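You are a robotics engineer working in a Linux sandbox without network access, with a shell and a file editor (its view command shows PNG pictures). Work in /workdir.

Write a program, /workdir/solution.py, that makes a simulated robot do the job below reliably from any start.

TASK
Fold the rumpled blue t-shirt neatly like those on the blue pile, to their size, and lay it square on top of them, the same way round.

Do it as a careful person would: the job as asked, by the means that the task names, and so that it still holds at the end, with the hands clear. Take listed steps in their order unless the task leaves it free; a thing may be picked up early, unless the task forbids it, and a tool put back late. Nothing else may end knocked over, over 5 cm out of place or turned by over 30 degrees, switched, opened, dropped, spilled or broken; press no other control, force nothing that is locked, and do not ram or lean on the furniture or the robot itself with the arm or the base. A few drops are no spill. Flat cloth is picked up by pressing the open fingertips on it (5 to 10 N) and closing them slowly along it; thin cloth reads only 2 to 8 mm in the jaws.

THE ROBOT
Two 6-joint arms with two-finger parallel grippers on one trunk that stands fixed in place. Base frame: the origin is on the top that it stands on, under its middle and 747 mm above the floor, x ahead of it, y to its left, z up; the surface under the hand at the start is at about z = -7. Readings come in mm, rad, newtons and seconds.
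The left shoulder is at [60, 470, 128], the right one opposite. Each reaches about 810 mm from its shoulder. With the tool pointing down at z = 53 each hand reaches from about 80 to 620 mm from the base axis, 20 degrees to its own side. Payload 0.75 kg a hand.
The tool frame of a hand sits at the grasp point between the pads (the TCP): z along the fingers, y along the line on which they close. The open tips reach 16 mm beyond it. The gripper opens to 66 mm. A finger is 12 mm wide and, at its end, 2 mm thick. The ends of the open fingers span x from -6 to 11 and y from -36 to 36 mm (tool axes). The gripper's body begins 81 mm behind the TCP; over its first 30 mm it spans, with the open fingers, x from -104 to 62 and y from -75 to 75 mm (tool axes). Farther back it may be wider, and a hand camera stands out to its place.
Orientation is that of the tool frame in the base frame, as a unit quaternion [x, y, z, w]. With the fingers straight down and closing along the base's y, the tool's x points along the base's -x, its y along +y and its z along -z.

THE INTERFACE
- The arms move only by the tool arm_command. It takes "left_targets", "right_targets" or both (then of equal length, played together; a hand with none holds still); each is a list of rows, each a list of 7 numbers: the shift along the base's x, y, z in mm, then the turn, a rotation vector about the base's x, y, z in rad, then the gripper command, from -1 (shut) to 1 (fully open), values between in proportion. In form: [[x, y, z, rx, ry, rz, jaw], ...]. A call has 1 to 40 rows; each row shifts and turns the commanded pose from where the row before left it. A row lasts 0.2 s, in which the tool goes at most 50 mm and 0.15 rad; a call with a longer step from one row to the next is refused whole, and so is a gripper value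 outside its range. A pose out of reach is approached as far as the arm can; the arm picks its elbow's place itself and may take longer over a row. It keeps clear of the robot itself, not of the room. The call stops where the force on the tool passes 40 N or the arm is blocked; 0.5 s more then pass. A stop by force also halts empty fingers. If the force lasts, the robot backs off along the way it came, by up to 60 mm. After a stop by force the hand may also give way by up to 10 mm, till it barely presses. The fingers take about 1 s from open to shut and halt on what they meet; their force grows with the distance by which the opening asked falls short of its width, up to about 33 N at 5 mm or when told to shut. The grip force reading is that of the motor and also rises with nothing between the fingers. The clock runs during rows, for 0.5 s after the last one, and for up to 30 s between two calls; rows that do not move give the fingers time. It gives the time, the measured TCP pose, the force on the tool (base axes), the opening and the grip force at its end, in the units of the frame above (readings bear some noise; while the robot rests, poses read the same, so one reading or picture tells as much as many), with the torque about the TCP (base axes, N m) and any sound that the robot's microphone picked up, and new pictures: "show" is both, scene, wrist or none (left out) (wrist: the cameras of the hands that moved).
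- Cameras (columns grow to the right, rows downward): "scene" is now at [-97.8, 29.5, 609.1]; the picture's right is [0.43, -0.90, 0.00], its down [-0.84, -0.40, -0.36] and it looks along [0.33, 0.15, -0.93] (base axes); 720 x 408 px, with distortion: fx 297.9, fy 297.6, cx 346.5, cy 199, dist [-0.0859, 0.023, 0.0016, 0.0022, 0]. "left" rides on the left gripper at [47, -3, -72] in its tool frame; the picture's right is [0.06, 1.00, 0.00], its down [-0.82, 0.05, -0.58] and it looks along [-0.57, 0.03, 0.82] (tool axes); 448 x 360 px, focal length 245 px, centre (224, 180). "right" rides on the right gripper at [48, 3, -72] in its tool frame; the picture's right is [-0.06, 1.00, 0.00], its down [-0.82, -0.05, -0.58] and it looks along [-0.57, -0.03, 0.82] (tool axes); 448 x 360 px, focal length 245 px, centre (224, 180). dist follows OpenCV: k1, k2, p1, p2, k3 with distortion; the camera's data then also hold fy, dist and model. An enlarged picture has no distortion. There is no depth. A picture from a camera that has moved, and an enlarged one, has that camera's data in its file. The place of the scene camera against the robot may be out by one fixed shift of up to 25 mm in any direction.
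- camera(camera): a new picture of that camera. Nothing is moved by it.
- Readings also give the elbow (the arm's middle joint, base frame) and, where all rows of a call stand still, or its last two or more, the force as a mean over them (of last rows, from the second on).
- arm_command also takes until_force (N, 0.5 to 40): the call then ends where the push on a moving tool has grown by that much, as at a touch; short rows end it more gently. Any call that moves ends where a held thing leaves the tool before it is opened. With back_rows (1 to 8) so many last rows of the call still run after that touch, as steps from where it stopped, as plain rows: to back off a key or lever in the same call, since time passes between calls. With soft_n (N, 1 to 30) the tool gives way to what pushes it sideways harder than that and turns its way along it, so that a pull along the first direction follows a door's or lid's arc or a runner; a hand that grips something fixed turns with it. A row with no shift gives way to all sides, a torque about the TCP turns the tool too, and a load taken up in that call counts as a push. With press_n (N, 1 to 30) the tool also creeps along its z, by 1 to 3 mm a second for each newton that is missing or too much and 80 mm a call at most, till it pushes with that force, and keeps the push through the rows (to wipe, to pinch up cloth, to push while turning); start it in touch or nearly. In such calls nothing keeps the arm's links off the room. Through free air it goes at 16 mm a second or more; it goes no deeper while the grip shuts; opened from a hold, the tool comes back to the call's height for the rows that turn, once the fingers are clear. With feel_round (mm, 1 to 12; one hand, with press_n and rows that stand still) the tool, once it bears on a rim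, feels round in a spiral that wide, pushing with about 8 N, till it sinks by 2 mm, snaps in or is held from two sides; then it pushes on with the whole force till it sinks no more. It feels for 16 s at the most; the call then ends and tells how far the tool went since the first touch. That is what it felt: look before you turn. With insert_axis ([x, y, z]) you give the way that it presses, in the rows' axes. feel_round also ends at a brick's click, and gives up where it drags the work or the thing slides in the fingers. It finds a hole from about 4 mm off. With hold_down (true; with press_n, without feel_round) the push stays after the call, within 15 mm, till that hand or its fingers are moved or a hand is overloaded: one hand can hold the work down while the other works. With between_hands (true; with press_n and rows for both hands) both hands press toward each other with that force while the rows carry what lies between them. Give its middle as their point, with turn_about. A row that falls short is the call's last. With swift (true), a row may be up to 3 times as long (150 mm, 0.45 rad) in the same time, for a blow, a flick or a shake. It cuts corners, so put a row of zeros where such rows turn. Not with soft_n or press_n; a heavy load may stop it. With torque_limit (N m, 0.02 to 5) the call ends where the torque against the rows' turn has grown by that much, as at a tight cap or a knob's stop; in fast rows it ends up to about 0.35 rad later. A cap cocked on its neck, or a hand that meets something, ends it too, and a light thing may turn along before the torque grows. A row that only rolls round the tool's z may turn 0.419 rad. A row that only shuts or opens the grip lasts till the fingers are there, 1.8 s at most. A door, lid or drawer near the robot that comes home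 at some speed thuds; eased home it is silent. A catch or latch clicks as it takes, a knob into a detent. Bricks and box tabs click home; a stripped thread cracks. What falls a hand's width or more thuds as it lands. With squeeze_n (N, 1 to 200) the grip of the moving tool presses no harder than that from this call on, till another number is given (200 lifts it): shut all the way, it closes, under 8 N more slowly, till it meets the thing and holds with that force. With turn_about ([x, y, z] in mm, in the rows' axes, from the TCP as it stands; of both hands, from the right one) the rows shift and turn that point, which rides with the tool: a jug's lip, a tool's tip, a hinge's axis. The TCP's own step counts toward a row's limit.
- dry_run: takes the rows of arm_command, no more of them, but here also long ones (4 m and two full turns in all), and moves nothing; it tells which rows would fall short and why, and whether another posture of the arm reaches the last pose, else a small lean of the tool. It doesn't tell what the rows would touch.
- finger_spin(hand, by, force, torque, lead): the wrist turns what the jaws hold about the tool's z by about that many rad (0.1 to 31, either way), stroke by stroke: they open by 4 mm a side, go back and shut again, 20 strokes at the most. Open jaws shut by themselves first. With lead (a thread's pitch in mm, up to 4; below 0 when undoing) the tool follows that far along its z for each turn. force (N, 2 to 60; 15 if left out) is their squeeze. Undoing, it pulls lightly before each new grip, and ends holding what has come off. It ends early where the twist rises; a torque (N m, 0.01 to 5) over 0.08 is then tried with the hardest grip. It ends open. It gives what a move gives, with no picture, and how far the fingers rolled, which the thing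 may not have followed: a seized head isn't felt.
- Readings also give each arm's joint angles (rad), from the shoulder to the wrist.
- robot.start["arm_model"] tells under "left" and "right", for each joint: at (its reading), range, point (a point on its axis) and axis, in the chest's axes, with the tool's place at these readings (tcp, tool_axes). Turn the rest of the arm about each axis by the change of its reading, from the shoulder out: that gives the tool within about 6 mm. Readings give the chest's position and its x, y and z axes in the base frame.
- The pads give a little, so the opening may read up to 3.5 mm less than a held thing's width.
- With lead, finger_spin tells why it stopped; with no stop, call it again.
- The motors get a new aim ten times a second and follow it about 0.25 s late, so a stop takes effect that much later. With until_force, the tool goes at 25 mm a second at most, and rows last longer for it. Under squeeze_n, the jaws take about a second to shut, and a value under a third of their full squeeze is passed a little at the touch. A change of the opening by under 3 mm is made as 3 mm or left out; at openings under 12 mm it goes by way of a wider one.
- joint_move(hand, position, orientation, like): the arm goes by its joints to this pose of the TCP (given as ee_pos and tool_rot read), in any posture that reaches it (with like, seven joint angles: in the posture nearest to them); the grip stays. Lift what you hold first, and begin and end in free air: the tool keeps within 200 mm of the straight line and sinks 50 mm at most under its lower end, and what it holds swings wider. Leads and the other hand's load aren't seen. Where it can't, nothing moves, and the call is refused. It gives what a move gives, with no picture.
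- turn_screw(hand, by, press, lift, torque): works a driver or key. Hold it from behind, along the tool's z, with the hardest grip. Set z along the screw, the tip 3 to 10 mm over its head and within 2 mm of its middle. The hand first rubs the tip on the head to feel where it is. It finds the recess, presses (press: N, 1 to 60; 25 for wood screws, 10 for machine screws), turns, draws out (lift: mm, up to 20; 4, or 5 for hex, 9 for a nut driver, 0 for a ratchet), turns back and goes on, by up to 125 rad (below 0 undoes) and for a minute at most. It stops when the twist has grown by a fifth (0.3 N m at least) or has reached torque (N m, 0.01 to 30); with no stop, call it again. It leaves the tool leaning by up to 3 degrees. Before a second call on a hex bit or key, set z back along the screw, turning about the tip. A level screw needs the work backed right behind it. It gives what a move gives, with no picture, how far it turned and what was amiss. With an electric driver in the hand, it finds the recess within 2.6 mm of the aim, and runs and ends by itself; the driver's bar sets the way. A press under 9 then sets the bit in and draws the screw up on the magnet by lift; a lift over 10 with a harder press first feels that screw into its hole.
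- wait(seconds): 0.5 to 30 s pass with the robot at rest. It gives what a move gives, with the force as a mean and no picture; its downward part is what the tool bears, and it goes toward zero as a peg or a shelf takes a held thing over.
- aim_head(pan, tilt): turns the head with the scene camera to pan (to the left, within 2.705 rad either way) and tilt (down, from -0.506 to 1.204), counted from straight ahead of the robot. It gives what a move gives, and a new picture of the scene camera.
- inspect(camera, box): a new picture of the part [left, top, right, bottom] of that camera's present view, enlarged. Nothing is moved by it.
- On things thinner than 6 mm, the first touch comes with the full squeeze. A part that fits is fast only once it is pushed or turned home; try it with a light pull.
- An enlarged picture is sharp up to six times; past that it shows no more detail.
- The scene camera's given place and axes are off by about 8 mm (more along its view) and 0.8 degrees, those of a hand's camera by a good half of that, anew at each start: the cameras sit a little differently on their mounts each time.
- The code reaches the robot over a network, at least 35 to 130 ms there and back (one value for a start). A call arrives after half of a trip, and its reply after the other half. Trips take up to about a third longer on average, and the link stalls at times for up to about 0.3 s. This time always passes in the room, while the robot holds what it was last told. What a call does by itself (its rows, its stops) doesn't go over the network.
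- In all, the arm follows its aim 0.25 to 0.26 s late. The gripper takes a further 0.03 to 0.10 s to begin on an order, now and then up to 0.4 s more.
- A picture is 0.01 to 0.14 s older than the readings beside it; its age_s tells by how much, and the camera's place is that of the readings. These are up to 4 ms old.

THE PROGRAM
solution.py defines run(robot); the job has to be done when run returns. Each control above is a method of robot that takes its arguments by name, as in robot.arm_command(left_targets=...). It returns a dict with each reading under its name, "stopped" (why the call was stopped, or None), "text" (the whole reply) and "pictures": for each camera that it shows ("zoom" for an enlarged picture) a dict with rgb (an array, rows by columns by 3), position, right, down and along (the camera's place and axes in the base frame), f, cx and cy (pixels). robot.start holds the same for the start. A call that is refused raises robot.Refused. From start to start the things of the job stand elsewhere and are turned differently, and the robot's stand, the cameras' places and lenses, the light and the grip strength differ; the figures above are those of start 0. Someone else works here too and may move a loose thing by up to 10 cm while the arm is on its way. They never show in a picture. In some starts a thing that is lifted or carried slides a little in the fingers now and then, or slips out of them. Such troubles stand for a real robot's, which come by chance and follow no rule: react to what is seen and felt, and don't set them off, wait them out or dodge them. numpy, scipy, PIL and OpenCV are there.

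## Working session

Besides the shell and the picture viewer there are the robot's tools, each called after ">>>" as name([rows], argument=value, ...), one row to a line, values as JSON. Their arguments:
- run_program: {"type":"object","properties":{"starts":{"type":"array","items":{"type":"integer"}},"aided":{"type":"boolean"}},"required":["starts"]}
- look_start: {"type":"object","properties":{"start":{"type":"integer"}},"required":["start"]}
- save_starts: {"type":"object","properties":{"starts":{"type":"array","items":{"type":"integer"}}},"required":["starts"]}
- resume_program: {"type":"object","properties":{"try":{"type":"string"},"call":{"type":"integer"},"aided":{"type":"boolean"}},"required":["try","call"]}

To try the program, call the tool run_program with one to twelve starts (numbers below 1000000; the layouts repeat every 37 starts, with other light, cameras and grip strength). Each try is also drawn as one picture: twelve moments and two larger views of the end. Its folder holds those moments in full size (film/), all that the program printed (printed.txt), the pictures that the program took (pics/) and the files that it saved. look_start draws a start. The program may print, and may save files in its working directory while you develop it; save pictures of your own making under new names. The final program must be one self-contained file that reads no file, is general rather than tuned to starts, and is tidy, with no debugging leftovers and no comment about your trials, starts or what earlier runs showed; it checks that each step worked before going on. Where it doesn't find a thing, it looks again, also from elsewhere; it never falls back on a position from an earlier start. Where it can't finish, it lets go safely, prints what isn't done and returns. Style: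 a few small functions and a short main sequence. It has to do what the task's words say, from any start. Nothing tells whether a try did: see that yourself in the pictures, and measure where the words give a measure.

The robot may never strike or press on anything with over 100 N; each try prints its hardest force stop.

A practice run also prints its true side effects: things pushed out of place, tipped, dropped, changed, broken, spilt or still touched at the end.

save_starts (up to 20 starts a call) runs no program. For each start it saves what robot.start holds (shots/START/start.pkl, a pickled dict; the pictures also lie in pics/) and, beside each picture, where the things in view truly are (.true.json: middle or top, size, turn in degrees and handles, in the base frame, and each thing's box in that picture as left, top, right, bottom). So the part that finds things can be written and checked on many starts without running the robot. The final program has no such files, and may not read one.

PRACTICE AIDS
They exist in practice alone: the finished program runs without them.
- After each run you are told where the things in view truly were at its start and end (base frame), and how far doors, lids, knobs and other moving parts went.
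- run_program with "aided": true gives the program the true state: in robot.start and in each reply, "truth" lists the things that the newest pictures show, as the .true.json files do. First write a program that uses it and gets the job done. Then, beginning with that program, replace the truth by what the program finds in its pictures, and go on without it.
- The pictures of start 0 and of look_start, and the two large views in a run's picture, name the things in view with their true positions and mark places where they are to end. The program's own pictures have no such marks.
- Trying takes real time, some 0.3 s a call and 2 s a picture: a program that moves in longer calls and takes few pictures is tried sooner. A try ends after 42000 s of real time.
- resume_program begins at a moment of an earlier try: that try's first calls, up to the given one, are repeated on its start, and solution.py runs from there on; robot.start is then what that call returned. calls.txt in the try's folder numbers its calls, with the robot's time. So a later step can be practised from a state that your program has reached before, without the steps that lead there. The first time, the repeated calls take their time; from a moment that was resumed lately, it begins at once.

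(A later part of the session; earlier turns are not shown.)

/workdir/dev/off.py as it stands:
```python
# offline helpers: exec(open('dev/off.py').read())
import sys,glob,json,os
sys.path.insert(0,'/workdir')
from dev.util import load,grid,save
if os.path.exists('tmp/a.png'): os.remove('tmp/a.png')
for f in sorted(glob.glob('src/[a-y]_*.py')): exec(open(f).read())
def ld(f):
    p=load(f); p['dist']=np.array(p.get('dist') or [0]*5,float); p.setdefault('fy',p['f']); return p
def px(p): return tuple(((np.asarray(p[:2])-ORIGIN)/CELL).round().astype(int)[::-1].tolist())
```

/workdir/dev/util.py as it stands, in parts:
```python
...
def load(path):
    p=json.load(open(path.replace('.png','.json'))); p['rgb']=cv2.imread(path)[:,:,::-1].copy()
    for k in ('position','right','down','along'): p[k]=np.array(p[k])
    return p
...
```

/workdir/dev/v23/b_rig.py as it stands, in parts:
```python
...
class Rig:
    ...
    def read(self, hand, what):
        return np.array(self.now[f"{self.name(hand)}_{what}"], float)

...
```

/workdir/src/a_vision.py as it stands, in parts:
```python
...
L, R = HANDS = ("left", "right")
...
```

```bash
cd /workdir && cat src/a_vision.py src/b_rig.py
```

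```text
"""Fold the rumpled t-shirt like those on the pile and lay it on top of them.

Lengths are in mm and angles in degrees. All planning is done in a work frame: the base frame,
mirrored where needed so that the pile is on the left.
"""
from contextlib import suppress

import cv2
import numpy as np
from scipy import ndimage
from scipy.optimize import least_squares
from scipy.spatial import cKDTree
from scipy.spatial.transform import Rotation

# The robot.
L, R = HANDS = ("left", "right")
OUT, OTHER = {L: 1, R: -1}, {L: R, R: L}
PARKED = {L: [300, 480, 240], R: [300, -480, 240]}
SHOULDER = {L: np.array([60.0, 470, 128]), R: np.array([60.0, -470, 128])}
PLATE = (170, 364)  # front and inner edge of the black plates under the arms
TIP = np.array([2.5, 0, 16])  # fingertips in the tool frame
DOWN = Rotation.from_quat([0, 1, 0, 0])

# Top views are maps of the table with this cell size and extent.
CELL, ORIGIN, CELLS = 2.0, np.array([-200.0, -600.0]), (440, 600)
GRID = ORIGIN + CELL * np.stack(np.indices(CELLS), -1)


class Setback(Exception):
    """A step did not work."""


class Lost(Setback):
    """No part of the shirt is in sight and within reach."""


# ---------------------------------------------------------------- geometry

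def unit(deg):
    return np.array([np.cos(np.radians(deg)), np.sin(np.radians(deg))])


def angle(v):
    return float(np.degrees(np.arctan2(v[1], v[0])))


def wrap(deg, period=360):
    return (deg + period / 2) % period - period / 2


def length(v):
    return np.linalg.norm(v, axis=-1)


def turned(points, deg):
    return np.asarray(points) @ np.array([unit(deg), unit(deg + 90)])


def project(cam, points):
    """Pixels at which a camera sees the points."""
    d = np.asarray(points, float) - cam["position"]
    depth = np.maximum(d @ cam["along"], 1e-3)
    x, y = d @ cam["right"] / depth, d @ cam["down"] / depth
    k1, k2, p1, p2, k3 = cam["dist"]
    r2 = np.minimum(x * x + y * y, 4)
    k = 1 + k1 * r2 + k2 * r2 ** 2 + k3 * r2 ** 3
    x, y = x * k + 2 * p1 * x * y + p2 * (r2 + 2 * x * x), y * k + p1 * (r2 + 2 * y * y) + 2 * p2 * x * y
    return np.stack([cam["cx"] + cam["f"] * x, cam["cy"] + cam["fy"] * y], -1)


def on_plane(cam, pixels, z):
    """Points at height z that a camera sees at the pixels."""
    matrix = np.array([[cam["f"], 0, cam["cx"]], [0, cam["fy"], cam["cy"]], [0, 0, 1]])
    x, y = cv2.undistortPoints(pixels.reshape(-1, 1, 2), matrix, cam["dist"]).reshape(-1, 2).T
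    rays = cam["along"] + np.outer(x, cam["right"]) + np.outer(y, cam["down"])
    return (cam["position"] + rays * (z - cam["position"][2]) / rays[:, 2:])[:, :2]


def sample(cam, points):
    """Colours that a camera sees at a 2-d array of points; NaN outside its picture."""
    uv = project(cam, points).astype(np.float32)
    return cv2.remap(cam["rgb"].astype(np.float32), uv[..., 0], uv[..., 1], cv2.INTER_LINEAR,
                     borderValue=(np.nan,) * 3)


def at_height(points, z):
    points = np.asarray(points, float)
    return np.concatenate([points, np.full(points.shape[:-1] + (1,), z)], -1)


def remounted(cam, error):
    """The camera with a shift of its place and a turn about its own axes applied."""
    axes = Rotation.from_rotvec(error[3:]).as_matrix() @ [cam["right"], cam["down"], cam["along"]]
    return dict(cam, position=cam["position"] + error[:3], right=axes[0], down=axes[1], along=axes[2])


def mounting_error(cam):
    """Shift and turn of the scene camera that put the edges of the arms' plates in their places."""
    front = [([PLATE[0], s * y], [1, 0]) for s in (1, -1) for y in range(PLATE[1] + 8, PLATE[1] + 205, 6)]
    inner = [([x, s * PLATE[1]], [0, -s]) for s in (1, -1) for x in range(-126, PLATE[0] - 7, 6)]
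    points, normals = np.array(front + inner, float).transpose(1, 0, 2)
    error, scale = np.zeros(6), np.array([15, 15, 15, 0.01, 0.01, 0.01])
    for reach in (45, 12, 8):
        guess = remounted(cam, error)
        probes = at_height(points[:, None] + normals[:, None] * np.arange(-reach, reach, 0.5)[:, None], 0)
        warmth = sample(guess, probes) @ [1, 0, -0.5]
        rise = ndimage.gaussian_filter1d(np.nan_to_num(warmth), 2, axis=1, order=1)
        good = np.isfinite(warmth).all(1)
        good &= rise.max(1) > 0.3 * np.percentile(rise.max(1)[good], 70)
        pixels = project(guess, probes[np.arange(len(points)), rise.argmax(1)])[good]

        def misfit(e):
            off = (on_plane(remounted(cam, e), pixels, 0) - points[good]) * normals[good]
            return np.r_[off.sum(1), 1.5 * e / scale]
        error = least_squares(misfit, error, loss="soft_l1" if reach > 20 else "cauchy",
                              f_scale=1.5, x_scale=scale).x
    return error


# ---------------------------------------------------------------- pictures

def blueness(rgb):
    red, green, blue = np.moveaxis(cv2.GaussianBlur(np.nan_to_num(rgb), (0, 0), 0.7) + 6, -1, 0)
    return np.log((green + blue) / (2 * red))


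def blobs(mask, least):
    """Connected parts of a mask of at least so many mm2, holes filled, the largest first."""
    labels, count = ndimage.label(ndimage.binary_opening(ndimage.binary_fill_holes(mask)))
    sizes = np.bincount(labels.ravel())[1:] * CELL ** 2
    return [labels == i + 1 for i in np.argsort(-sizes) if sizes[i] >= least]


def area(mask):
    return mask.sum() * CELL ** 2


def outline(mask):
    """Points along the edge of a blob in a top view."""
    contour = max(cv2.findContours(mask.astype(np.uint8), cv2.RETR_EXTERNAL, cv2.CHAIN_APPROX_NONE)[0], key=len)
    return ORIGIN + CELL * contour[:, 0, ::-1]


def emblem(rgb, cloth):
    """Mask of the yellow print on the cloth."""
    red, green, blue = np.moveaxis(np.nan_to_num(rgb), -1, 0)
    cloth = ndimage.binary_erosion(ndimage.binary_fill_holes(ndimage.binary_dilation(cloth, iterations=6)), iterations=9)
    return ndimage.binary_opening(ndimage.binary_fill_holes(cloth & (red > 1.25 * blue + 10) & (green > blue + 10)))


def printed_blob(rgb, least_blue):
    """Masks of the piece of cloth that shows the most of the yellow print, and of that print."""
    found = blobs(blueness(rgb) > least_blue, 15000) or [np.zeros(CELLS, bool)]
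    return max(((cloth, emblem(rgb, cloth)) for cloth in found), key=lambda pair: pair[1].sum())


def printed(rgb, cloth):
    """Mask of the whole print on the cloth, with the white lettering."""
    inner, blue, red = ndimage.binary_erosion(cloth, iterations=3), blueness(rgb), rgb[..., 0]
    return inner & (blue < 0.5 * np.median(blue[inner])) & (red > 1.5 * np.median(red[inner]))


def lettering(rgb, least_blue):
    """Votes for the white lettering: 1 on it, -1 on cloth and table, 0 on the dark grippers."""
    blue, rgb = blueness(rgb), np.nan_to_num(rgb)
    cloth = blue > least_blue
    bright = rgb > np.percentile(rgb[cloth][:, 2], 70)
    return np.float32(np.select([cloth, blue > -0.2], [-1, bright[..., 2]], -1 * bright[..., 0]))


def best_fit(votes, points, turns):
    """The mean vote, the place and the turn at which a figure of points fits a top view best."""
    found, size = [], int(length(points).max() / CELL) + 1
    for turn in turns:
        stencil = np.zeros((2 * size + 1, 2 * size + 1), np.float32)
        np.add.at(stencil, tuple(np.round(turned(points, turn) / CELL + size).astype(int).T), 1 / len(points))
        score = cv2.filter2D(votes, -1, stencil, borderType=cv2.BORDER_CONSTANT)
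        found.append((score.max(), *GRID.reshape(-1, 2)[score.argmax()], turn))
    return max(found)


def far_edge(rgb):
    """The table's far edge as (x at y = 0, dx/dy): the nearest line along which the colour changes."""
    logs = np.log(cv2.GaussianBlur(rgb, (0, 0), 1.5) + 8)
    cloth = ndimage.binary_dilation(ndimage.binary_fill_holes(blueness(rgb) > 0.3), iterations=12)
    step = np.roll(logs, -4, 0) - np.roll(logs, 4, 0)
    contrast = np.clip(length(step - 0.87 * step.mean(-1, keepdims=True)) - 0.03, 0, 0.11)
    known = np.isfinite(contrast) & ~cloth & (np.abs(GRID - [430, 0]) < [235, 420]).all(-1)
    x, y = GRID[known].T
    slopes, lines = np.arange(-0.2, 0.2, 0.01), []
    for slope in slopes:
        rows = np.round((x - slope * y) / 4).astype(int)
        lines.append(np.bincount(rows, contrast[known], 200) / (np.bincount(rows, minlength=200) + 150))
    lines = ndimage.gaussian_filter(lines, 1)
    lines[len(slopes) // 2, 175] = 0.045  # stands for an edge that lies beyond the view
    first = np.argmax(lines.max(0) > 0.8 * lines.max())
    best, row = np.unravel_index(lines[:, :first + 5].argmax(), (len(slopes), first + 5))
    return 4.0 * row - 2, slopes[best]


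def corners(mask, radius=45):
    """Tips of a blob as (point, outward direction), the sharpest first."""
    edge, inside = outline(mask), GRID[mask]
    near = cKDTree(inside).query_ball_point(edge, radius)
    found = []
    for i in np.argsort([len(n) for n in near]):
        if len(near[i]) * CELL ** 2 < 0.42 * np.pi * radius ** 2 and all(length(edge[i] - p) > radius for p, _ in found):
            found.append((edge[i], angle(edge[i] - inside[near[i]].mean(0))))
    return found


# ---------------------------------------------------------------- the robot

# Balls (x, y, z from the fingertips in tool axes; radius) that enclose the body of a gripper.
BODY = np.array([[-87, 0, -126, 35], [0, 45, -116, 32], [0, -45, -116, 32], [45, 0, -96, 22],
                 [0, 28, -62, 19], [0, -28, -62, 19], [0, 0, -166, 40], [0, 0, -216, 40]], float)
POLE = np.array([-0.27, 0, 0.96])  # the head's pole leans back from the origin

# Kinds of pinch: for each try the opening, the lean, the added depth and the least gap that the cloth has to leave.
INSIDE = (47, 0, 0, 2.95), (56, 8, 4, 2.95), (56, -8, 18, 0.15), (56, 0, 32, 0.15)
EDGE = (40, 3, 0, 0.15), (48, 12, 8, 0.15), (48, 2, 26, 0.15), (56, 9, 34, 0.15)
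ALL_LAYERS = (66, 7, 0, 4.8), (66, 7, 15, 4.8), (66, 7, 26, 4.8)


def bearing(hand, point):
    """The direction of a point from the hand's shoulder."""
    return angle(point[:2] - SHOULDER[hand][:2])


def off_column(points, top):
    return length(np.maximum(points - top, [-np.inf, -np.inf, 0]))


def off_pole(points):
    """Distance from the head's pole and from the turret at its foot."""
    return np.minimum(length(points - (points @ POLE)[..., None] * POLE) - 48, off_column(points, [0, 0, 60]) - 58)


def off_plates(point):
    """Distance of a place on the table from the plates, which the arms keep their fingers away from."""
    return length(np.maximum([point[0] - PLATE[0], PLATE[1] - abs(point[1])], 0))


def arm_faults(hand, tip, heading, turns, longest):
    """By how much an arm would pass each of its limits, for several orientations of its hand."""
    across, along = turns.apply([0, 1, 0]), turns.apply([0, 0, 1])
    wrist = tip - SHOULDER[hand] + BODY[-1, 2] * along
    reach, out, ahead = length(wrist), length(wrist[:, :2]), bearing(hand, tip)
    slope = np.arctan2(out, wrist[:, 2]) + np.arccos(np.clip(reach / 600 - 6 / reach, -1, 1))
    forearm = np.c_[wrist[:, :2] * (np.sin(slope) / out)[:, None], np.cos(slope)]
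    bend, hinge = np.arccos(np.clip((forearm * along).sum(1), -1, 1)), np.cross(forearm, along)
    twist = np.degrees(np.arctan2((np.cross(hinge, across) * along).sum(1), (hinge * across).sum(1)))
    twist = wrap(ahead - heading) + wrap(twist - ahead + heading)
    clearance = off_pole((SHOULDER[hand] + wrist)[:, None] - forearm[:, None] * np.c_[0:180:30]).min(1)
    return [reach - longest, 100 - wrist[:, :2] @ unit(ahead), 200 * (bend - 2.1), 400 * (0.3 - bend),
            400 * (along[:, 2] - forearm[:, 2] + 0.34 - 0.8 * bend), np.abs(twist) - 170, 38 - clearance]


class Rig:
    """The robot and what it knows of the room, in the work frame."""

    def __init__(self, robot):
        self.robot, self.now = robot, dict(robot.start)
        self.mirror = np.ones(3)
        self.opening, self.pitch = {L: 40, R: 40}, {L: 0, R: 0}
        self.leeway = 0  # how far a hand that pulls may be from where it is told to be
        self.error = np.zeros(6)
        self.blue = 0.33
        self.table, self.edge, self.pile = -4.0, (1000.0, 0.0), None
        self.pan, self.scene = None, None

    def name(self, hand):
        return hand if self.mirror[1] > 0 else HANDS[hand == L]

    def read(self, hand, what):
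        return np.array(self.now[f"{self.name(hand)}_{what}"], float)

    def rot(self, hand):
        return Rotation.from_quat(self.read(hand, "tool_rot") * np.r_[self.mirror * self.mirror[1], 1])

    def tip(self, hand):
        return self.read(hand, "ee_pos") * self.mirror + self.rot(hand).apply(TIP)

    def heading(self, hand):
        return wrap(angle(self.rot(hand).apply([0, 1, 0])) - 90)

    def span(self):
        return length(self.tip(L) - self.tip(R))

    def holds(self, hand):
        return self.opening[hand] == 0 and 0.15 < self.read(hand, "finger_gap") < 25

    def room(self, point):
        """Distance of a point from the table's far edge."""
        point = np.asarray(point)
        return self.edge[0] + self.edge[1] * point[..., 1] - point[..., 0]

    def away(self):
        """The direction for laying out: square to the far edge where that is near."""
        return -angle([1, self.edge[1]]) * np.clip((560 - self.edge[0]) / 80, 0, 1)

    # -- looking

    def camera(self, picture):
        cam = {k: np.asarray(picture[k], float) for k in ("position", "right", "down", "along", "f", "cx", "cy")}
        dist = picture.get("dist")
        cam.update(rgb=picture["rgb"], fy=picture.get("fy", cam["f"]),
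                   dist=np.zeros(5) if dist is None else np.array(dist, float))
        cam = remounted(cam, self.error)
        return dict(cam, **{k: cam[k] * self.mirror for k in ("position", "right", "down", "along")})

    def aim(self, pan):
        self.now.update(self.robot.aim_head(pan=pan, tilt=1.15))
        self.pan, self.scene = pan, self.now["pictures"]["scene"]
        return self.camera(self.scene)

    def look(self, points):
        """An enlarged picture of the scene camera that takes in the points."""
        if self.pan:
            self.aim(0.0)
        pixels = project(self.camera(self.scene), points).reshape(-1, 2)
        size = self.scene["rgb"].shape[1::-1]
        box = [*np.maximum(pixels.min(0), 0), *np.minimum(pixels.max(0), size)]
        return self.camera(self.robot.inspect(camera="scene", box=[int(v) for v in box])["pictures"]["zoom"])

    def search(self, first):
        """Pictures to search in turn: the given one, then new ones with the head turned to either side."""
        yield first
        yield from map(self.aim, (0.5, -0.5))

    # -- planning

    def options(self, hand, tip, heading, roll=0, pitch=0, strict=False):
        """Orientations of a hand, their costs and the places of the gripper's balls, the best first.

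        The hand closes across its heading, pitches along it and rolls about it (fingers to its left).
        """
        pitches, rolls = (a.ravel() for a in np.meshgrid(np.r_[-72:91:3], roll if strict else np.r_[-70:71:5]))
        turns = Rotation.from_euler("ZXY", np.c_[np.full(len(rolls), heading), rolls, -pitches], degrees=True) * DOWN
        tip = np.asarray(tip, float)
        balls = tip + np.einsum("nij,kj->nki", turns.as_matrix(), BODY[:, :3])
        gaps = [balls[..., 2] - 5, off_pole(balls) - self.leeway, off_column(balls, SHOULDER[hand]) - 100]
        if self.edge[0] > 540:
            gaps.append(self.room(balls) - 10)
        if self.pile is not None:
            gaps.append(np.hypot(self.pile.distance(balls[..., :2]), np.maximum(balls[..., 2] - self.pile.top, 0)) - 8)
        faults = [(BODY[:, 3] - gap).max(1) for gap in gaps] + arm_faults(hand, tip, heading, turns, 585 - 0.07 * tip[2])
        fault = np.max(faults, axis=0).clip(max(26 - off_pole(tip), 0))
        costs = ((pitches - pitch - self.pitch[hand]) ** 2 + 3 * (rolls - roll) ** 2) / 40 + 30 * fault
        best = np.argsort(costs)[:150]
        return turns[best], costs[best], balls[best]

    def poses(self, stage):
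        """The poses for a stage, which gives a place and a heading for each hand, with the hands apart."""
        turns, costs, balls = zip(*[self.options(h, *goal) for h, goal in stage.items()])
        best = [0] * len(stage)
        if len(stage) == 2 and length(balls[0][0, 0] - balls[1][0, 0]) < 400:
            gaps = length(balls[0][:, None, :, None] - balls[1][None, :, None]) - BODY[:, 3] - BODY[:, 3:]
            total = costs[0][:, None] + costs[1] + 30 * np.maximum(20 - gaps.min((2, 3)), 0)
            best = np.unravel_index(total.argmin(), total.shape)
        return {h: (np.asarray(stage[h][0], float), t[int(i)]) for h, t, i in zip(stage, turns, best)}

    def stance(self, hand, point, headings):
        """The heading nearest to one of the given ones in which a hand can pinch at a point."""
        found = []
        for off in range(-90, 90, 10):
            for heading in np.add(headings, off):
                twist = abs(wrap(heading - bearing(hand, point)))
                cost = self.options(hand, [*point, self.table], heading, strict=True)[1][0]
                found.append((0.4 * cost + abs(off) + 0.1 * twist + 5 * max(twist - 140, 0), wrap(heading)))
        cost, heading = min(found)
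        if cost > 250 or off_plates(point) < 22:
            raise Setback("a place to be pinched is out of reach")
        return heading

    # -- moving

    def play(self, rows, **options):
        jaws = {h: float(np.clip(self.opening[h] / 33 - 1, -1, 1)) for h in rows}
        flip = np.r_[self.mirror, self.mirror * self.mirror[1]]
        targets = {f"{self.name(h)}_targets": [[*map(float, flip * r), jaws[h]] for r in rows[h]] for h in rows}
        self.now.update(self.robot.arm_command(**targets, **options))

    def follow(self, poses, step=45, again=True):
        """Take the fingertips along straight lines through the poses, leaving out one that is beyond reach."""
        state = {h: (self.tip(h), self.rot(h)) for h in poses[0]}
        held = [h for h in state if self.holds(h)]
        rows = {h: [] for h in state}
        for pose in poses:
            legs = {h: (p - state[h][0], (r * state[h][1].inv()).as_rotvec()) for h, (p, r) in pose.items()}
            count = int(max(max(length(v) / step, length(w) / 0.14) for v, w in legs.values())) + 1
            for h, (shift, turn) in legs.items():
                for _ in range(count):
                    p, r = state[h]
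                    state[h] = p + shift / count, Rotation.from_rotvec(turn / count) * r
                    rows[h].append([*(shift / count + r.apply(TIP) - state[h][1].apply(TIP)), *(turn / count)])
        for i in range(0, len(rows[h]), 40):
            self.play({h: r[i:i + 40] for h, r in rows.items()})
            if not all(self.holds(h) for h in held) or held and "left the tool" in str(self.now["stopped"]):
                raise Setback("the shirt slipped out of the fingers")
            if self.now["stopped"]:
                break
        off = [max(length(self.tip(h) - pose[h][0]) for h in pose) for pose in poses]
        if off[-1] > 50:
            if not again:
                raise Setback("an arm did not get to its place")
            self.follow(poses[min(np.argmin(off) + 1, len(poses) - 1):], step, len(poses) > 1 and not self.now["stopped"])

    def move(self, *stages, **options):
        """Go through the stages, planning the hands' poses along the longer legs as well."""
        def unwound(hand, place, heading, *_):
            return np.array([*place, bearing(hand, place) + wrap(heading - bearing(hand, place))])
        last, way = {h: unwound(h, self.tip(h), self.heading(h)) for h in stages[0]}, []
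        for stage in stages:
            goals = {h: unwound(h, *goal) for h, goal in stage.items()}
            count = int(max(length((goals[h] - last[h]) / [170, 170, 170, 150]) for h in goals)) + 1
            for part in np.arange(1, count) / count:
                between = {h: last[h] + part * (goals[h] - last[h]) for h in goals}
                way.append({h: (v[:3], v[3], *stage[h][2:4]) for h, v in between.items()})
            way.append(stage)
            last = goals
        self.follow([self.poses(stage) for stage in way], **options)

    def settle(self, stage):
        """Go to a stage, and make up for what the soft joints fall short by."""
        poses = self.poses(stage)
        for _ in range(3):
            self.follow([poses], 15)
            if all(length((self.tip(h) - place)[:2]) < 6 for h, (place, _) in poses.items()):
                break

    def shift(self, shifts, **options):
        self.follow([{h: (self.tip(h) + v, self.rot(h)) for h, v in shifts.items()}], **options)

    def grip(self, hands, opening, rows=1, **options):
        self.opening.update(dict.fromkeys(hands, opening))
        self.play({h: np.zeros((rows, 6)) for h in hands}, **options)

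    def press(self, places, opening, force, level):
        """Set the fingertips down at a point, with a heading and a roll for each hand; gives the height they reach."""
        def above(z):
            return {h: ([*point, level + z], heading, roll, 0, True) for h, (point, heading, roll) in places.items()}
        self.opening.update(dict.fromkeys(places, opening))
        if any(length(self.tip(h) - goal[0]) > 60 for h, goal in above(45).items()):
            self.move(above(110), above(45))
        self.settle(above(10))
        return self.touch(places, opening, force)

    def touch(self, hands, opening, force):
        """Sink till the fingertips press on something."""
        still = 0
        for _ in range(12):
            before = np.array([self.tip(h)[2] for h in hands])
            self.grip(hands, opening, 5, press_n=force, insert_axis=[0, 0, -1])
            heights = np.array([self.tip(h)[2] for h in hands])
            still = still + 1 if max(before - heights) < 3 else 0
            if still > 1 or all(self.read(h, "force")[2] > force + (0 if still else 6) for h in hands):
                return heights.min()
        raise Setback("the fingers found no surface")

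    def ease(self, hands):
        """Take back a push that is so hard that the fingers would jam as they close."""
        for _ in range(2):
            pushes = {h: self.read(h, "force")[2] for h in hands}
            if max(pushes.values()) > 19:
                self.play({h: [[0, 0, np.clip((push - 14) / 4, 0, 4), 0, 0, 0]] for h, push in pushes.items()})

    def pinch(self, places, kind, level=None):
        """Pinch up the cloth at a point, with a heading and an inward direction for each hand.

        The fingers lean inward, so that both of them touch at an edge. Near its shoulder an arm is asked for
        less force, as the joints' friction adds more there. Gives the points and headings that held.
        """
        grips, empty = {}, places
        for opening, lean, deeper, least in kind:
            grips.update({h: (p + deeper * unit(inward), heading) for h, (p, heading, inward) in empty.items()})
            leaning = {h: (*grips[h], lean * unit(inward - heading)[1]) for h, (_, heading, inward) in empty.items()}
            force = np.interp(np.mean([length(grips[h][0] - SHOULDER[h][:2]) for h in empty]), [220, 300], [4, 8])
            height = self.press(leaning, opening, float(force), self.table if level is None else level)
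            self.ease(empty)
            self.grip(empty, 0)
            empty = {h: places[h] for h in places if not least < self.read(h, "finger_gap") < 25}
            if not empty:
                self.table += np.clip(height - 1 - self.table, -8, 4) / 2 * (level is None)
                self.shift(dict.fromkeys(places, [0, 0, 35]))
                return grips
            self.opening.update(dict.fromkeys(empty, 14))
            self.shift(dict.fromkeys(empty, [0, 0, 75]))
        raise Setback("the fingers did not catch the cloth")

    def release(self, hands, brush=None):
        """Let go and back off along the fingers, after brushing the pinched cloth over by a shift for each hand."""
        self.grip(hands, 26)
        if brush:
            self.shift(brush, step=15)
        self.move({h: (self.tip(h) + [0, 0, 50] - self.rot(h).apply([0, 0, 45]), self.heading(h)) for h in hands}, step=30)

    def park(self, hands=HANDS):
        """Move up and out of the camera's way; an arm that is stuck at its limits goes by its joints."""
        try:
            self.move({h: (np.maximum(self.tip(h), [-np.inf, -np.inf, 150]), self.heading(h)) for h in hands},
                      {h: (PARKED[h], -45 * OUT[h]) for h in hands})
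        except Setback:
            for name in map(self.name, hands):
                self.now.update(self.robot.joint_move(hand=name, position=PARKED[name], orientation=[0, 1, 0, 0],
                                                      like=[0, -0.3, 0, 1.8, 0, 1.7, 0]))

    def withdraw(self, hands=HANDS):
        """Let go with the hands that are not parked yet, and park them."""
        hands = [h for h in hands if length(self.tip(h) - PARKED[h]) > 60]
        if hands:
            with suppress(Setback):
                self.release(hands)
            self.park(hands)

    def clear(self):
        """Set down what is held, in the middle of the table, and take the hands out of the way."""
        self.pitch, self.leeway = {L: 0, R: 0}, 0
        holder = next((h for h in HANDS if self.holds(h)), None)
        if holder:
            self.withdraw([OTHER[holder]])
            x, y, _ = self.tip(holder)
            with suppress(Setback):
                self.move({holder: ([max(x, 170), min(y, 200), 420], self.heading(holder))},
                          *[{holder: ([min(self.edge[0] - 150, 220), -110, z], -72 * OUT[holder])} for z in (450, 50)])
        self.withdraw()
```

```bash
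cd /workdir && cat dev/sil0.py dev/sil1.py dev/mkj.py dev/b.sh; ls runs | tail -30
```

```text
# cache the cloth masks of all looks at the stacked shirt, with the truth
import sys; sys.path.insert(0,'/workdir'); __name__='x'
exec(open('dev/fe.py').read())
out=[]
for d in sorted(sum([glob.glob('runs/'+x) for x in sys.argv[1:]],[])):
    s=open(d+'/log.txt').read()
    c=[int(l.split()[0].strip(':.')) for l in open(d+'/calls.txt') if 'inspect' in l]; fs=sorted(glob.glob(d+'/pics/*_zoom.png'))
    if len(c)!=len(fs): continue
    F=dict(zip(c,fs)); st=pickle.load(open(d+'/state.pkl','rb')); rig=FR(st)
    for m in re.finditer(r'(fold_half.park.move) #(\d+)[^\n]*\n(?:PILE[^\n]*\n)?FOLDED[^\n]*size (\d+) (\d+)|(\S+) #(\d+)[^\n]*\nOFFSET[^\n]*\nTRUEP c (\[.*?\]) corners (\[\[.*?\]\])[^\n]*\nTOP',s):
        if m[1]:
            if int(m[2])+2 not in F: continue
            rig.f=F[int(m[2])+2]; rig.pile=P=Pile(rig,st['pile']['top']); W,Ln=int(m[3]),int(m[4]); k=0
            bare=P.local(outline(blobs((blueness(P.view(rig,26))>rig.blue)&(P.distance(GRID)<30),4000)[0]))
        else:
            rig.f=F[int(m[6])+1]; v=P.view(rig,26); cl=(blueness(v)>rig.blue)&(P.distance(GRID)<90); co=np.array(eval(m[8])); co=co[np.argsort(co[:,0])]
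            out.append(dict(run=d[5:8]+':'+d[14:],n=int(m[6]),k=k,final='park' in m[5],W=W,L=Ln,collar=P.collar,mid=P.middle,pw=P.width,pl=P.length,pts=P.local(GRID[blobs(cl,4000)[0]]).astype(np.float32),bare=bare,ends=P.top_shirt(rig)[0],c=eval(m[7]),co=co)); k+=1
pickle.dump(out,open('tmp/sil.pkl','wb')); print(len(out))
import pickle,numpy as np
np.set_printoptions(linewidth=200,suppress=True)
D=pickle.load(open('tmp/sil.pkl','rb')); R={0:[],1:[]}
for d in D:
    if abs(d['c'][1])>60 or '368' in d['run']: continue
    o=np.sign(np.cos(np.radians(d['collar']))); M=int(o>0)   # o*v points away from the camera
    def side(p,u): return np.percentile([ (o*p[np.abs(p[:,0]-x)<3,1]).max() for x in range(u-18,u+19,6)],50)-94.5
    try: sf,sc,bf,bc=side(d['pts'],-70),side(d['pts'],40),side(d['bare'],-70),side(d['bare'],40)
    except ValueError: continue
    f=o*d['co'][:2,1].mean(); c=o*d['c'][1]
    R[M].append([sf,sc,bf,bc,*(o*d['ends'][:,1]),d['W']-175,f,c,d['final']])
    if not M and d['final']: print(d['run'],np.int32(np.round(R[M][-1][:9])))
for M in R:
    r=np.array(R[M]); print('M',M,len(r),'mean',r.mean(0).round(1),'sd',r.std(0).round(1))
    def fit(n,X,y):
        X=np.c_[X,np.ones(len(y))]; b=np.linalg.lstsq(X,y,rcond=None)[0]; print('  ',n,b.round(2),'res',(y-X@b).std().round(1))
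    fit('fold~sil',r[:,[0]],r[:,7]); fit('fold~print',r[:,[4]],r[:,7]); fit('fold~sil,print,W',r[:,[0,4,6]],r[:,7])
    fit('c~sils',r[:,[0,1]],r[:,8]); fit('c~prints',r[:,[4,5]],r[:,8]); fit('c~all',r[:,[0,1,4,5,6]],r[:,8])
print('--- finals only, both')
r=np.array([x for M in R for x in R[M] if x[9]]); print(len(r))
fit('fold~sil',r[:,[0]],r[:,7]); fit('fold~print',r[:,[4]],r[:,7]); fit('fold~sil,print,W',r[:,[0,4,6]],r[:,7]); fit('c~sils',r[:,[0,1]],r[:,8]); fit('c~sils,W',r[:,[0,1,6]],r[:,8]); fit('c~prints',r[:,[4,5]],r[:,8]); fit('c~all',r[:,[0,1,4,5,6]],r[:,8])
print('sil mean/sd',r[:,:2].mean(0).round(1),r[:,:2].std(0).round(1))
for M in R:
    q=np.array([np.subtract(R[M][i-1],x)[:2] for i,x in enumerate(R[M]) if x[9]]); print('between-final',M,np.int32(q.T).tolist())
# usage: mkj.py patience -> dev build that runs the real main loop with logging
import sys,os
s=open('src/z_main.py').read().replace('def run(robot):\n    rig = Rig(robot)','def job(rig):\n    robot=rig.robot').replace('print(f"Setback: {trouble}.")','log("SETBACK",trouble)').replace('print("The shirt lies folded on the pile.")','log("DONE")').replace('print(','log(')
s+='''
PATIENCE=%s
def _mark(f):
    def g(*a): log('==',f.__name__); return f(*a)
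    return g
fold_side,fold_half,stack=map(_mark,(fold_side,fold_half,stack))
'''%sys.argv[1]
if os.environ.get('FORCE'): s+='''
_forced=[]
def _force(f,mode):
    def g(a,*b):
        r=f(a,*b); rig=getattr(a,'rig',a)
        if not _forced and int(abs(rig.robot.start['left_ee_pos'][0]*10))%5==mode and rig.now['time']<340: _forced.append(1); raise Setback('FORCED %d'%mode)
        return r
    return g
stack=_force(stack,0); Packet.turn_over=_force(Packet.turn_over,1)
'''
open('dev/j8.py','w').write(s.replace('def g(','def _g(').replace('return g','return _g')); os.system('python3 dev/mk.py dev/j8.py '+' '.join(sys.argv[2:]))
python3 dev/brief.py "$@" | sed 's/ mid\/top [0-9. ]*#/ #/g; s/\]\]n-\?[0-9]*/]]/g; s/the shirt //g; s/the folded shirt //g; s/ out 0.0//; s/\[ *-\?[0-9]* \+-\?[0-9]* \+-\?[0-9]*\] emblem/e/g; s/ \[ *-\?[0-9]* \+-\?[0-9]*\] c / c /g' | cut -c1-800
069_start339
069_start340
069_start341
069_start342
069_start351
069_start352
070_start343
070_start344
070_start345
070_start346
070_start347
070_start348
070_start349
070_start350
070_start353
070_start354
070_start355
070_start356
071_start357
071_start358
071_start359
071_start360
071_start361
071_start362
071_start363
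071_start364
071_start365
071_start366
071_start367
071_start368
```

```bash
cd /workdir && tail -32 runs/071_start357/log.txt | cut -c1-260; cat dev/fe.py; cat dev/mk.py
```

```text
stroke.touch.grip #236 t447.4 r3988  |l [181,275,81] h-3 t38 F[0,1,6] g12.0  T[[210,157,59],[173,241,71],[141,150,64],[139,236,74],[213,205,60]]
stack.tidy.stroke #237 t448.8 r3996  |l [182,292,75] h-3 t37 F[5,-7,0] g12.0  T[[210,157,59],[173,241,71],[141,150,64],[139,236,74],[213,205,60]]
tidy.stroke.shift #238 t449.9 r3999  |l [180,294,138] h-2 t37 F[0,-2,-5] g12.0  T[[210,157,59],[173,241,71],[141,150,64],[139,236,74],[213,205,60]]
tidy.stroke.move #239 t450.9 r4000  |l [169,323,144] h-3 t30 F[-5,0,-4] g12.0 |r [161,107,126] h-3 t39 F[4,13,1] g12.4  T[[210,157,59],[173,241,71],[141,150,64],[139,236,74],[213,205,60]]
OFFSET [ 4. -7. -8.] emblem 1.01 [  2. -13.] out 148.0
TRUEP c [-12, -22] corners [[-96, 80], [103, 45], [62, -124], [-113, -100]] neck [91, -26] mid/top 12.0 35.0 open 0.26
TOP [[0, -1], [-2, -15]] []
tidy.stroke.move #241 t452.5 r4002  |l [183,276,133] h-2 t36 F[6,-4,3] g12.0 |r [172,157,144] h-2 t42 F[-2,-12,-2] g12.4  T[[210,157,59],[173,241,71],[141,150,64],[139,236,74],[213,205,60]]
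tidy.stroke.settle #242 t454.0 r4003  |l [181,276,86] h-3 t37 F[0,3,6] g12.0 |r [175,163,129] h-2 t40 F[-4,-15,-2] g12.4  T[[210,157,59],[173,241,71],[141,150,64],[139,236,74],[213,205,60]]
stroke.touch.grip #243 t455.6 r4006  |l [181,276,82] h-3 t37 F[0,2,5] g12.0  T[[210,157,59],[173,241,71],[141,150,64],[139,236,74],[213,205,60]]
stroke.touch.grip #244 t457.3 r4007  |l [181,275,80] h-3 t37 F[-1,3,6] g12.0  T[[210,157,59],[173,241,71],[141,150,64],[139,236,74],[213,205,60]]
stack.tidy.stroke #245 t458.7 r4017  |l [182,292,75] h-3 t37 F[5,-8,-1] g12.0  T[[210,157,59],[173,241,71],[141,150,64],[139,236,74],[213,205,60]]
tidy.stroke.shift #246 t459.8 r4019  |l [179,294,138] h-3 t36 F[2,-3,-5] g12.0  T[[210,157,59],[173,241,71],[141,150,64],[139,236,74],[213,205,60]]
tidy.stroke.move #247 t460.9 r4020  |l [168,323,144] h-3 t31 F[-6,1,-5] g12.0 |r [162,108,127] h-3 t39 F[4,12,0] g12.4  T[[210,157,59],[173,241,71],[141,150,64],[139,236,74],[213,205,60]]
OFFSET [ 4. -7. -8.] emblem 1.01 [  3. -13.] out 148.0
TRUEP c [-12, -22] corners [[-96, 80], [103, 45], [62, -123], [-113, -100]] neck [91, -26] mid/top 12.0 35.0 open 0.26
TOP [[0, -1], [-1, -15]] []
tidy.stroke.move #249 t462.4 r4022  |l [184,276,132] h-2 t36 F[6,-4,2] g12.0 |r [173,156,144] h-2 t41 F[-3,-12,-3] g12.4  T[[210,157,59],[173,241,71],[141,150,64],[139,236,74],[213,205,60]]
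tidy.stroke.settle #250 t463.9 r4023  |l [182,274,87] h-4 t38 F[0,2,5] g12.0 |r [176,164,129] h-3 t40 F[-4,-14,-3] g12.4  T[[210,157,59],[173,241,71],[141,150,64],[139,236,74],[213,205,60]]
stroke.touch.grip #251 t465.5 r4024  |l [181,274,84] h-4 t38 F[-1,1,5] g12.0  T[[210,157,59],[173,241,71],[141,150,64],[139,236,74],[213,205,60]]
stroke.touch.grip #252 t467.1 r4025  |l [181,274,81] h-4 t38 F[-2,2,5] g12.0  T[[210,157,59],[173,241,71],[141,150,64],[139,236,74],[213,205,60]]
stroke.touch.grip #253 t468.8 r4026  |l [182,274,78] h-4 t38 F[0,3,5] g12.0  T[[210,157,59],[173,241,71],[141,150,64],[139,236,74],[213,205,60]]
stack.tidy.stroke #254 t470.2 r4033  |l [183,292,72] h-4 t37 F[5,-7,0] g12.0  T[[210,157,59],[173,241,71],[141,150,64],[139,236,74],[213,205,60]]
tidy.stroke.shift #255 t471.2 r4035  |l [180,293,135] h-3 t37 F[1,-3,-6] g12.0  T[[210,157,59],[173,241,71],[141,150,64],[139,236,74],[213,205,60]]
tidy.stroke.move #256 t472.2 r4036  |l [168,324,144] h-3 t30 F[-5,0,-5] g12.0 |r [162,108,126] h-3 t39 F[3,12,1] g12.4  T[[210,157,59],[173,241,71],[141,150,64],[139,236,74],[213,205,60]]
stack.park.move #257 t477.2 r4039  |l [300,478,240] h-45 t20 F[-5,-4,-6] g12.0 |r [296,-479,261] h45 t3 F[-6,0,-7] g12.4  T[[210,157,59],[173,241,71],[141,150,64],[139,236,74],[213,205,60]]
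OFFSET [11.  5. -8.] emblem 1.12 [12. -1.] out 0.0
TRUEP c [-12, -22] corners [[-96, 80], [103, 45], [62, -123], [-113, -100]] neck [91, -26] mid/top 12.0 35.0 open 0.26
OFFSET [ 4. -7. -8.] emblem 1.01 [  3. -13.] out 148.0
TRUEP c [-12, -22] corners [[-96, 80], [103, 45], [62, -123], [-113, -100]] neck [91, -26] mid/top 12.0 35.0 open 0.26
TOP [[0, -1], [-1, -15]] []
DONE
# usage: fe.py run... -> lettering/emblem offsets of the final view against truth
exec(open('dev/off.py').read())
import pickle,re
class FR(Rig):
    def __init__(s,st): s.__dict__.update(st)
    def look(s,p): 
        cam=remounted(ld(s.f),s.error); cam.update({k:cam[k]*s.mirror for k in("position","right","down","along")}); return cam
def finals(pats):
  for d in sorted(sum([glob.glob('runs/'+x) for x in pats],[])):
    s=open(d+'/log.txt').read(); m=re.search(r'stack.park.move #(\d+)',s)
    if not m: continue
    k=int(m[1]); k0=int(re.findall(r'fold_half.park.move #(\d+)',s[:m.start()])[-1])
    c=[int(l.split()[0].strip(':.')) for l in open(d+'/calls.txt') if 'inspect' in l]; fs=sorted(glob.glob(d+'/pics/*_zoom.png'))
    if len(c)!=len(fs): print(d,len(c),len(fs)); continue
    F=dict(zip(c,fs)); st=pickle.load(open(d+'/state.pkl','rb')); rig=FR(st); rig.f=F[k0+2]; rig.pile=Pile(rig,st['pile']['top']); v0=rig.pile.view(rig,0); rig.f=F[k+1]
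    yield d,rig,v0,re.search(r'TRUEP (.*)',s[m.start():])
if __name__=='__main__':
  for d,rig,v0,t in finals(sys.argv[1:]):
    P=rig.pile; e0=P.local(GRID[printed_blob(v0,rig.blue)[1]].mean(0)); v=P.view(rig,24); sp=printed_blob(v,rig.blue)[1]; o=P.offset(rig,v)
    print(d[5:],'M' if rig.mirror[1]<0 else ' ',P.middle.round(),round(P.collar),'e0',e0.round(),'let',o is not None and o.round(),'emb',sp.any() and (P.local(GRID[sp].mean(0))-e0).round(),round(sp.sum()/len(P.emblem),2),t and t[1][:t[1].find('mid/')].replace(' ',''))
# usage: mk.py dev/jN.py [run call]  -> solution.py = src/[a-y]_*.py + dev/wrap.py + job (+ saved survey state for resuming)
import sys,glob,zlib,base64
s=''.join(open(f).read() for f in sorted(glob.glob('src/[a-y]_*.py')))+open('dev/wrap.py').read()+open(sys.argv[1]).read()
if len(sys.argv)>2:
    import re
    st={}
    for run,n in zip(sys.argv[2::2],sys.argv[3::2]):
        t=float(re.search(r'#%s t([\d.]+)'%n,open(f'runs/{run}/log.txt').read())[1])
        st[t]=(base64.b64encode(zlib.compress(open(f'runs/{run}/state.pkl','rb').read())),int(n))
    print(list(st)); s+='\nSTATE=%r\n'%st
compile(s,'s','exec'); open('solution.py','w').write(s)
```

```bash
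cd /workdir && python3 - <<'E'
s=open('dev/sil0.py').read()
s=s.replace(r"(\S+) #(\d+)[^\n]*\nOFFSET[^\n]*\nTRUEP c",r"(\S+) #(\d+)[^\n]*\n(?:OFFSET[^\n]*\nTRUEP[^\n]*\n)?OFFSET[^\n]*\nTRUEP c")
open('dev/sil0.py','w').write(s)
E
time python3 dev/sil0.py '069_*' '070_*' '071_*' '068_*' '067_*'; cat > dev/sil2.py <<'E'
import pickle,numpy as np
np.set_printoptions(linewidth=200,suppress=True)
D=pickle.load(open('tmp/sil.pkl','rb')); R={0:[],1:[]}
for d in D:
    if abs(d['c'][1])>60 or '368' in d['run'] or not d['final'] or not d['ends'].any(): continue
    o=np.sign(np.cos(np.radians(d['collar']))); M=int(o>0)
    def side(p,u): return np.percentile([ (o*p[np.abs(p[:,0]-x)<3,1]).max() for x in range(u-18,u+19,6)],50)-94.5
    try: sf,sc=side(d['pts'],-70),side(d['pts'],50)
    except ValueError: continue
    co=d['co']
    R[M].append([d['collar'],*d['ends'].ravel(),o*(sf+8),o*(sc+8),co[:2,0].mean()+114.5,co[:2,1].mean(),co[2:,0].mean()-114.5,co[2:,1].mean(),*d['c'],d['W'],d['L']])
    print(M,d['run'],np.int32(np.round(R[M][-1])))
for M in R: r=np.array(R[M]); print(M,len(r),r.mean(0).round(1),r.std(0).round(1))
E
python3 dev/sil2.py | sort -s -k1,1
```

```text
238
0 067:254 [-174    3   -1    4   11    5   12   16    4  -24   22   -6   17  178  221]
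0 067:276 [-175    7    1    5   12    5   11   16    0  -18   18   -6   13  167  221]
0 067:280 [-176    9    5   11    4    9    2   30    6   -5    4    5    3  160  218]
0 067:281 [-180    6    3    4    6   12   12   28    6  -14    8   -1   12  167  218]
0 067:284 [-180   12    6   13    7   -2    0   27    2  -12    2    1   -2  169  222]
0 067:287 [-177    4   -5    5    5  -10   -2   24  -12  -23    5   -4   -3  174  217]
0 067:290 [173   5  -2   5  12  11  16  37 -17 -14  24   6   5 179 214]
0 067:293 [176   4   2   0  11   1  -2  20  -1 -24  10  -3   9 184 214]
0 068:297 [-180   11   -1    9   10   -8   10   20   -4   -2    5    3    0  173  231]
0 068:299 [-180   14    1   18    5    5    5   22    1   -4   12    5    6  167  225]
0 068:302 [-177   18  -20   14  -13  -21  -30   19  -12  -14  -21   -6  -18  194  236]
0 068:306 [-179   18    4   16    7    5   -7   18    0   -8    1    2   -1  181  226]
0 068:308 [174   7   7   6  10  10  13   5   4 -20   1 -18  -2 182 232]
0 068:331 [-173    9    6    3   10    3    7    2    4  -22   12  -18   14  188  232]
0 068:332 [-180   13    3   12    0   -4   -8    8   -2  -16    8  -14    4  180  232]
0 069:334 [-178   10    5   -1   12    8   22   24    2  -14   12    3    8  168  219]
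0 069:335 [177  12   7  13   9   9   3  24   4  -9   4   3   3 168 219]
0 069:338 [-176    6    1    7   -4   -8  -19   26   -2  -13  -18   -1   -8  180  212]
0 069:339 [-177    6   10   -2   -1  -10  -24   11   12  -26  -13   -9   -3  194  225]
0 069:341 [-173    7    0    5    6    7   -4   17   -2  -26    5   -4    5  170  209]
0 069:352 [-176    4   -3    1    8   -1  -12   12   -6  -35   -1  -11    0  192  216]
0 070:343 [-180   -2    5   -1    5    6    8   14   16  -27   10  -12   19  181  227]
0 070:344 [-179    8   -3    9    6   -2    2   14   -2  -17   14   -7    6  178  229]
0 070:344 [-178   14   -3   11    5    5    2   16  -10  -20   14   -3    8  178  234]
0 070:345 [174  11  -3  10  12   1  25  24 -14 -20   5  -6   0 174 221]
0 070:345 [176  -4  -7  -3   1   9  16  -4 -16 -40  -2 -26  -9 178 215]
0 070:347 [175   7  14   1  22  13  13  25  14 -20  16  -4  21 177 215]
0 070:347 [175   6   2   7   3   5  -4  18   7 -16 -11  -4  -2 171 219]
0 070:348 [-180   -4   18   -8   14   12   14   26   15  -24   20    0   19  175  217]
0 070:349 [-178    8   -3    8   -1   -1  -17   12   -9  -22  -14   -4   -8  175  222]
0 070:350 [-175    7   -8    8    5   -4    9   24   -6  -13   20    0    7  178  222]
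0 070:354 [-176    8   -4   16    8    9   10   36   -4   -2    5    8    1  168  223]
0 070:355 [-180   12   11    8   11   -2  -12   18    0  -12   -2   -9    0  187  235]
0 070:356 [-173    7   -4    7    2   -4   -7   23   -2  -20    6   -1    8  183  215]
0 071:358 [-180    3   -3    5    4   -4  -10    4    0  -26   -2  -15   -2  170  227]
0 071:359 [-179   14   -1   10    6    1    7   14   -4   -9   14   -5    6  176  228]
0 071:361 [-176    8    0    6   -2    0    0   16    6  -21    6   -6   10  178  226]
0 071:362 [-180    3   -8    5    9    0   14   27   -6  -18   24    1   10  169  216]
0 071:363 [-180   12    2    8   -6    7   -3   26   11  -12    3    7    8  174  228]
0 071:364 [174   2   7  -3   1   6  15  13   8 -29  15 -11  12 179 220]
0 071:365 [-176    0    8   -2    6    8    9    6    6  -26    4  -13   17  176  222]
0 071:366 [-175    2    5    4    4   10    5   14   13  -10   -4   -6   13  173  219]
0 071:367 [176   6   2   3   7   2  -8  30  -4 -16   4   1  -4 178 213]
0 43 [-95.4   7.3   1.3   5.9   5.8   2.5   2.2  18.8   0.1 -17.8   5.7  -4.4   4.7 176.5 222.1] [148.9   5.    6.5   5.6   5.9   7.1  11.9   8.7   8.1   8.1  10.5   7.3   8.3   7.4   6.7]
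1 067:259 [  2  -3   4  -7  -5   5  -3  10   6 -34 -22 -15   4 177 215]
1 067:268 [  3   0 -41  -7 -29  -8   0  14 -20 -32  -2 -10 -15 184 210]
1 067:274 [ -8   2  -2   4  -5  -4   2   3  -2 -32 -13 -15  -4 176 226]
1 068:300 [  4   5   8   4  -1  25  10  14  34 -26  -6 -11  10 192 226]
1 068:303 [  6   0  -4   0   2  -6  -8   8 -20 -30 -16 -13 -14 189 230]
1 068:320 [ -3  11   9  12  -8   4 -22   8   1 -20 -30 -12 -10 177 232]
1 069:333 [  5  -1  15  -5   1   2   9  18  14 -18   4  -2  14 172 208]
1 069:337 [  4   4  12  -2  -1  22  20  12  33 -20 -18 -15  17 189 229]
1 069:340 [  5  -1  -2  -2   7   2   2  13  -5 -26   4 -10  -4 186 217]
1 071:357 [ -3   0  -1  -1 -15 -14 -16  10 -10 -32 -39 -12 -22 175 225]
1 071:360 [  0   2   6  -1  -8  -2 -16  -2   0 -42 -32 -23 -16 182 223]
1 11 [  1.5   1.6   0.4  -0.4  -5.7   2.4  -2.1   9.8   3.  -28.5 -15.5 -12.5  -3.6 181.7 221.9] [ 4.1  3.6 14.3  5.3  9.2 11.4 12.1  5.3 17.2  7.1 14.   4.8 12.6  6.4  7.8]
real	1m47.545s
user	1m45.246s
sys	0m3.369s
```

```bash
cd /workdir && cat > dev/sil3.py <<'E'
import pickle,numpy as np
np.set_printoptions(linewidth=200,suppress=True)
D=pickle.load(open('tmp/sil.pkl','rb')); R=[]
for d in D:
    if abs(d['c'][1])>60 or '368' in d['run'] or '268' in d['run'] or not d['ends'].any(): continue
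    o=np.sign(np.cos(np.radians(d['collar']))); p=d['pts']
    s=[o*(np.percentile(o*p[np.abs(p[:,0]-u)<20,1],98)-94.5) for u in (-70,50,70)]
    co=d['co']
    R.append([o,*d['ends'].ravel(),*s,co[:2,0].mean()+114.5,co[:2,1].mean(),co[2:,0].mean()-114.5,co[2:,1].mean(),*d['c'],o*(d['W']-176),d['final'],d['pw']])
R=np.array(R); print(R[:,-1].mean(),R[:,-1].std())
def fit(n,r,cols,y):
    X=np.c_[r[:,cols],np.ones(len(r))]; y=r[:,y]; b=np.linalg.lstsq(X,y,rcond=None)[0]; e=y-X@b; print('  ',n,b.round(2),'res',e.std().round(1),'N',e[r[:,0]<0].std().round(1),'M',e[r[:,0]>0].std().round(1))
for r in (R,R[R[:,15]>0]):
    print(len(r))
    fit('foldv~o,print',r,[0,2],9); fit('foldv~o,sil',r,[0,5],9); fit('foldv~o,print,sil',r,[0,2,5],9); fit('+W',r,[0,2,5,14],9); fit('+collar',r,[0,2,5,4,6],9)
    fit('colv~o,print',r,[0,4],11); fit('colv~o,sil',r,[0,6],11); fit('colv~o,sil70',r,[0,7],11); fit('colv~o,print,sil',r,[0,4,6],11); fit('colv~o,print,sil70',r,[0,4,7],11); fit('+W',r,[0,4,6,14],11); fit('+fold',r,[0,4,6,2,5],11)
    fit('cv~',r,[0,2,4,5,6],13); fit('cv~+W',r,[0,2,4,5,6,14],13)
    fit('foldu',r,[0,1],8); fit('colu',r,[0,3],10); fit('cu',r,[0,1,3],12)
E
python3 dev/sil3.py
```

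```text
188.7682590060764 2.7419552149096416
225
   foldv~o,print [-0.09  0.93  0.04] res 7.8 N 5.7 M 12.3
   foldv~o,sil [12.07  1.    0.08] res 7.4 N 7.6 M 6.5
   foldv~o,print,sil [ 6.86  0.5   0.63 -0.5 ] res 6.5 N 6.2 M 7.4
   +W [ 7.79  0.46  0.68 -0.09 -0.32] res 6.4 N 6.2 M 7.2
   +collar [ 5.37  0.57  0.67 -0.29 -0.02 -0.85] res 5.9 N 5.6 M 6.8
   colv~o,print [-9.16  0.83 -6.83] res 9.2 N 8.9 M 10.1
   colv~o,sil [-2.42  0.71 -6.03] res 8.5 N 8.2 M 9.4
   colv~o,sil70 [-0.53  0.71 -5.79] res 8.7 N 8.4 M 9.5
   colv~o,print,sil [-3.3   0.46  0.51 -6.3 ] res 7.7 N 7.6 M 8.0
   colv~o,print,sil70 [-2.12  0.48  0.5  -6.15] res 7.9 N 7.8 M 8.3
   +W [-2.57  0.44  0.55 -0.09 -6.05] res 7.7 N 7.6 M 8.0
   +fold [-1.88  0.53  0.5  -0.2   0.05 -5.77] res 7.5 N 7.5 M 7.7
   cv~ [ 3.53  0.17  0.12  0.36  0.3  -0.46] res 5.8 N 5.9 M 5.2
   cv~+W [ 6.2   0.09  0.09  0.47  0.35 -0.26  0.14] res 5.6 N 5.9 M 4.4
   foldu [-4.64  0.19 13.9 ] res 7.8 N 8.3 M 5.8
   colu [ -3.69   0.78 -25.75] res 6.5 N 6.1 M 7.7
   cu [-3.59 -0.07  0.48 -9.72] res 6.0 N 6.2 M 5.2
54
   foldv~o,print [ 0.71  1.12 -0.61] res 7.2 N 5.5 M 12.1
   foldv~o,sil [11.61  0.86  0.39] res 7.4 N 7.1 M 8.3
   foldv~o,print,sil [ 6.93  0.73  0.53 -0.89] res 6.3 N 5.8 M 8.1
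   +W [ 8.53  0.67  0.62 -0.16 -0.56] res 6.2 N 5.9 M 7.7
   +collar [ 5.48  0.83  0.63 -0.48 -0.01 -0.91] res 5.7 N 5.3 M 7.4
   colv~o,print [-5.79  1.24 -6.78] res 8.7 N 8.8 M 8.3
   colv~o,sil [-1.98  0.7  -5.52] res 7.9 N 7.2 M 10.3
   colv~o,sil70 [-0.68  0.68 -5.29] res 8.2 N 7.6 M 10.4
   colv~o,print,sil [-1.63  0.64  0.51 -6.21] res 7.3 N 7.1 M 8.0
   colv~o,print,sil70 [-0.8   0.69  0.47 -6.1 ] res 7.5 N 7.4 M 8.2
   +W [-0.85  0.64  0.54 -0.12 -5.92] res 7.2 N 7.1 M 7.9
   +fold [-1.36  0.7   0.54 -0.15 -0.06 -5.67] res 7.2 N 7.0 M 7.8
   cv~ [ 3.52  0.41  0.01  0.3   0.35 -0.86] res 5.8 N 6.0 M 5.0
   cv~+W [ 6.38  0.3   0.05  0.44  0.36 -0.27 -0.28] res 5.6 N 5.9 M 4.1
   foldu [-3.92  0.32 12.7 ] res 8.1 N 8.5 M 5.7
   colu [ -2.49   0.93 -25.8 ] res 6.0 N 5.5 M 7.9
   cu [ -2.83   0.15   0.37 -10.34] res 6.4 N 6.5 M 5.7
```

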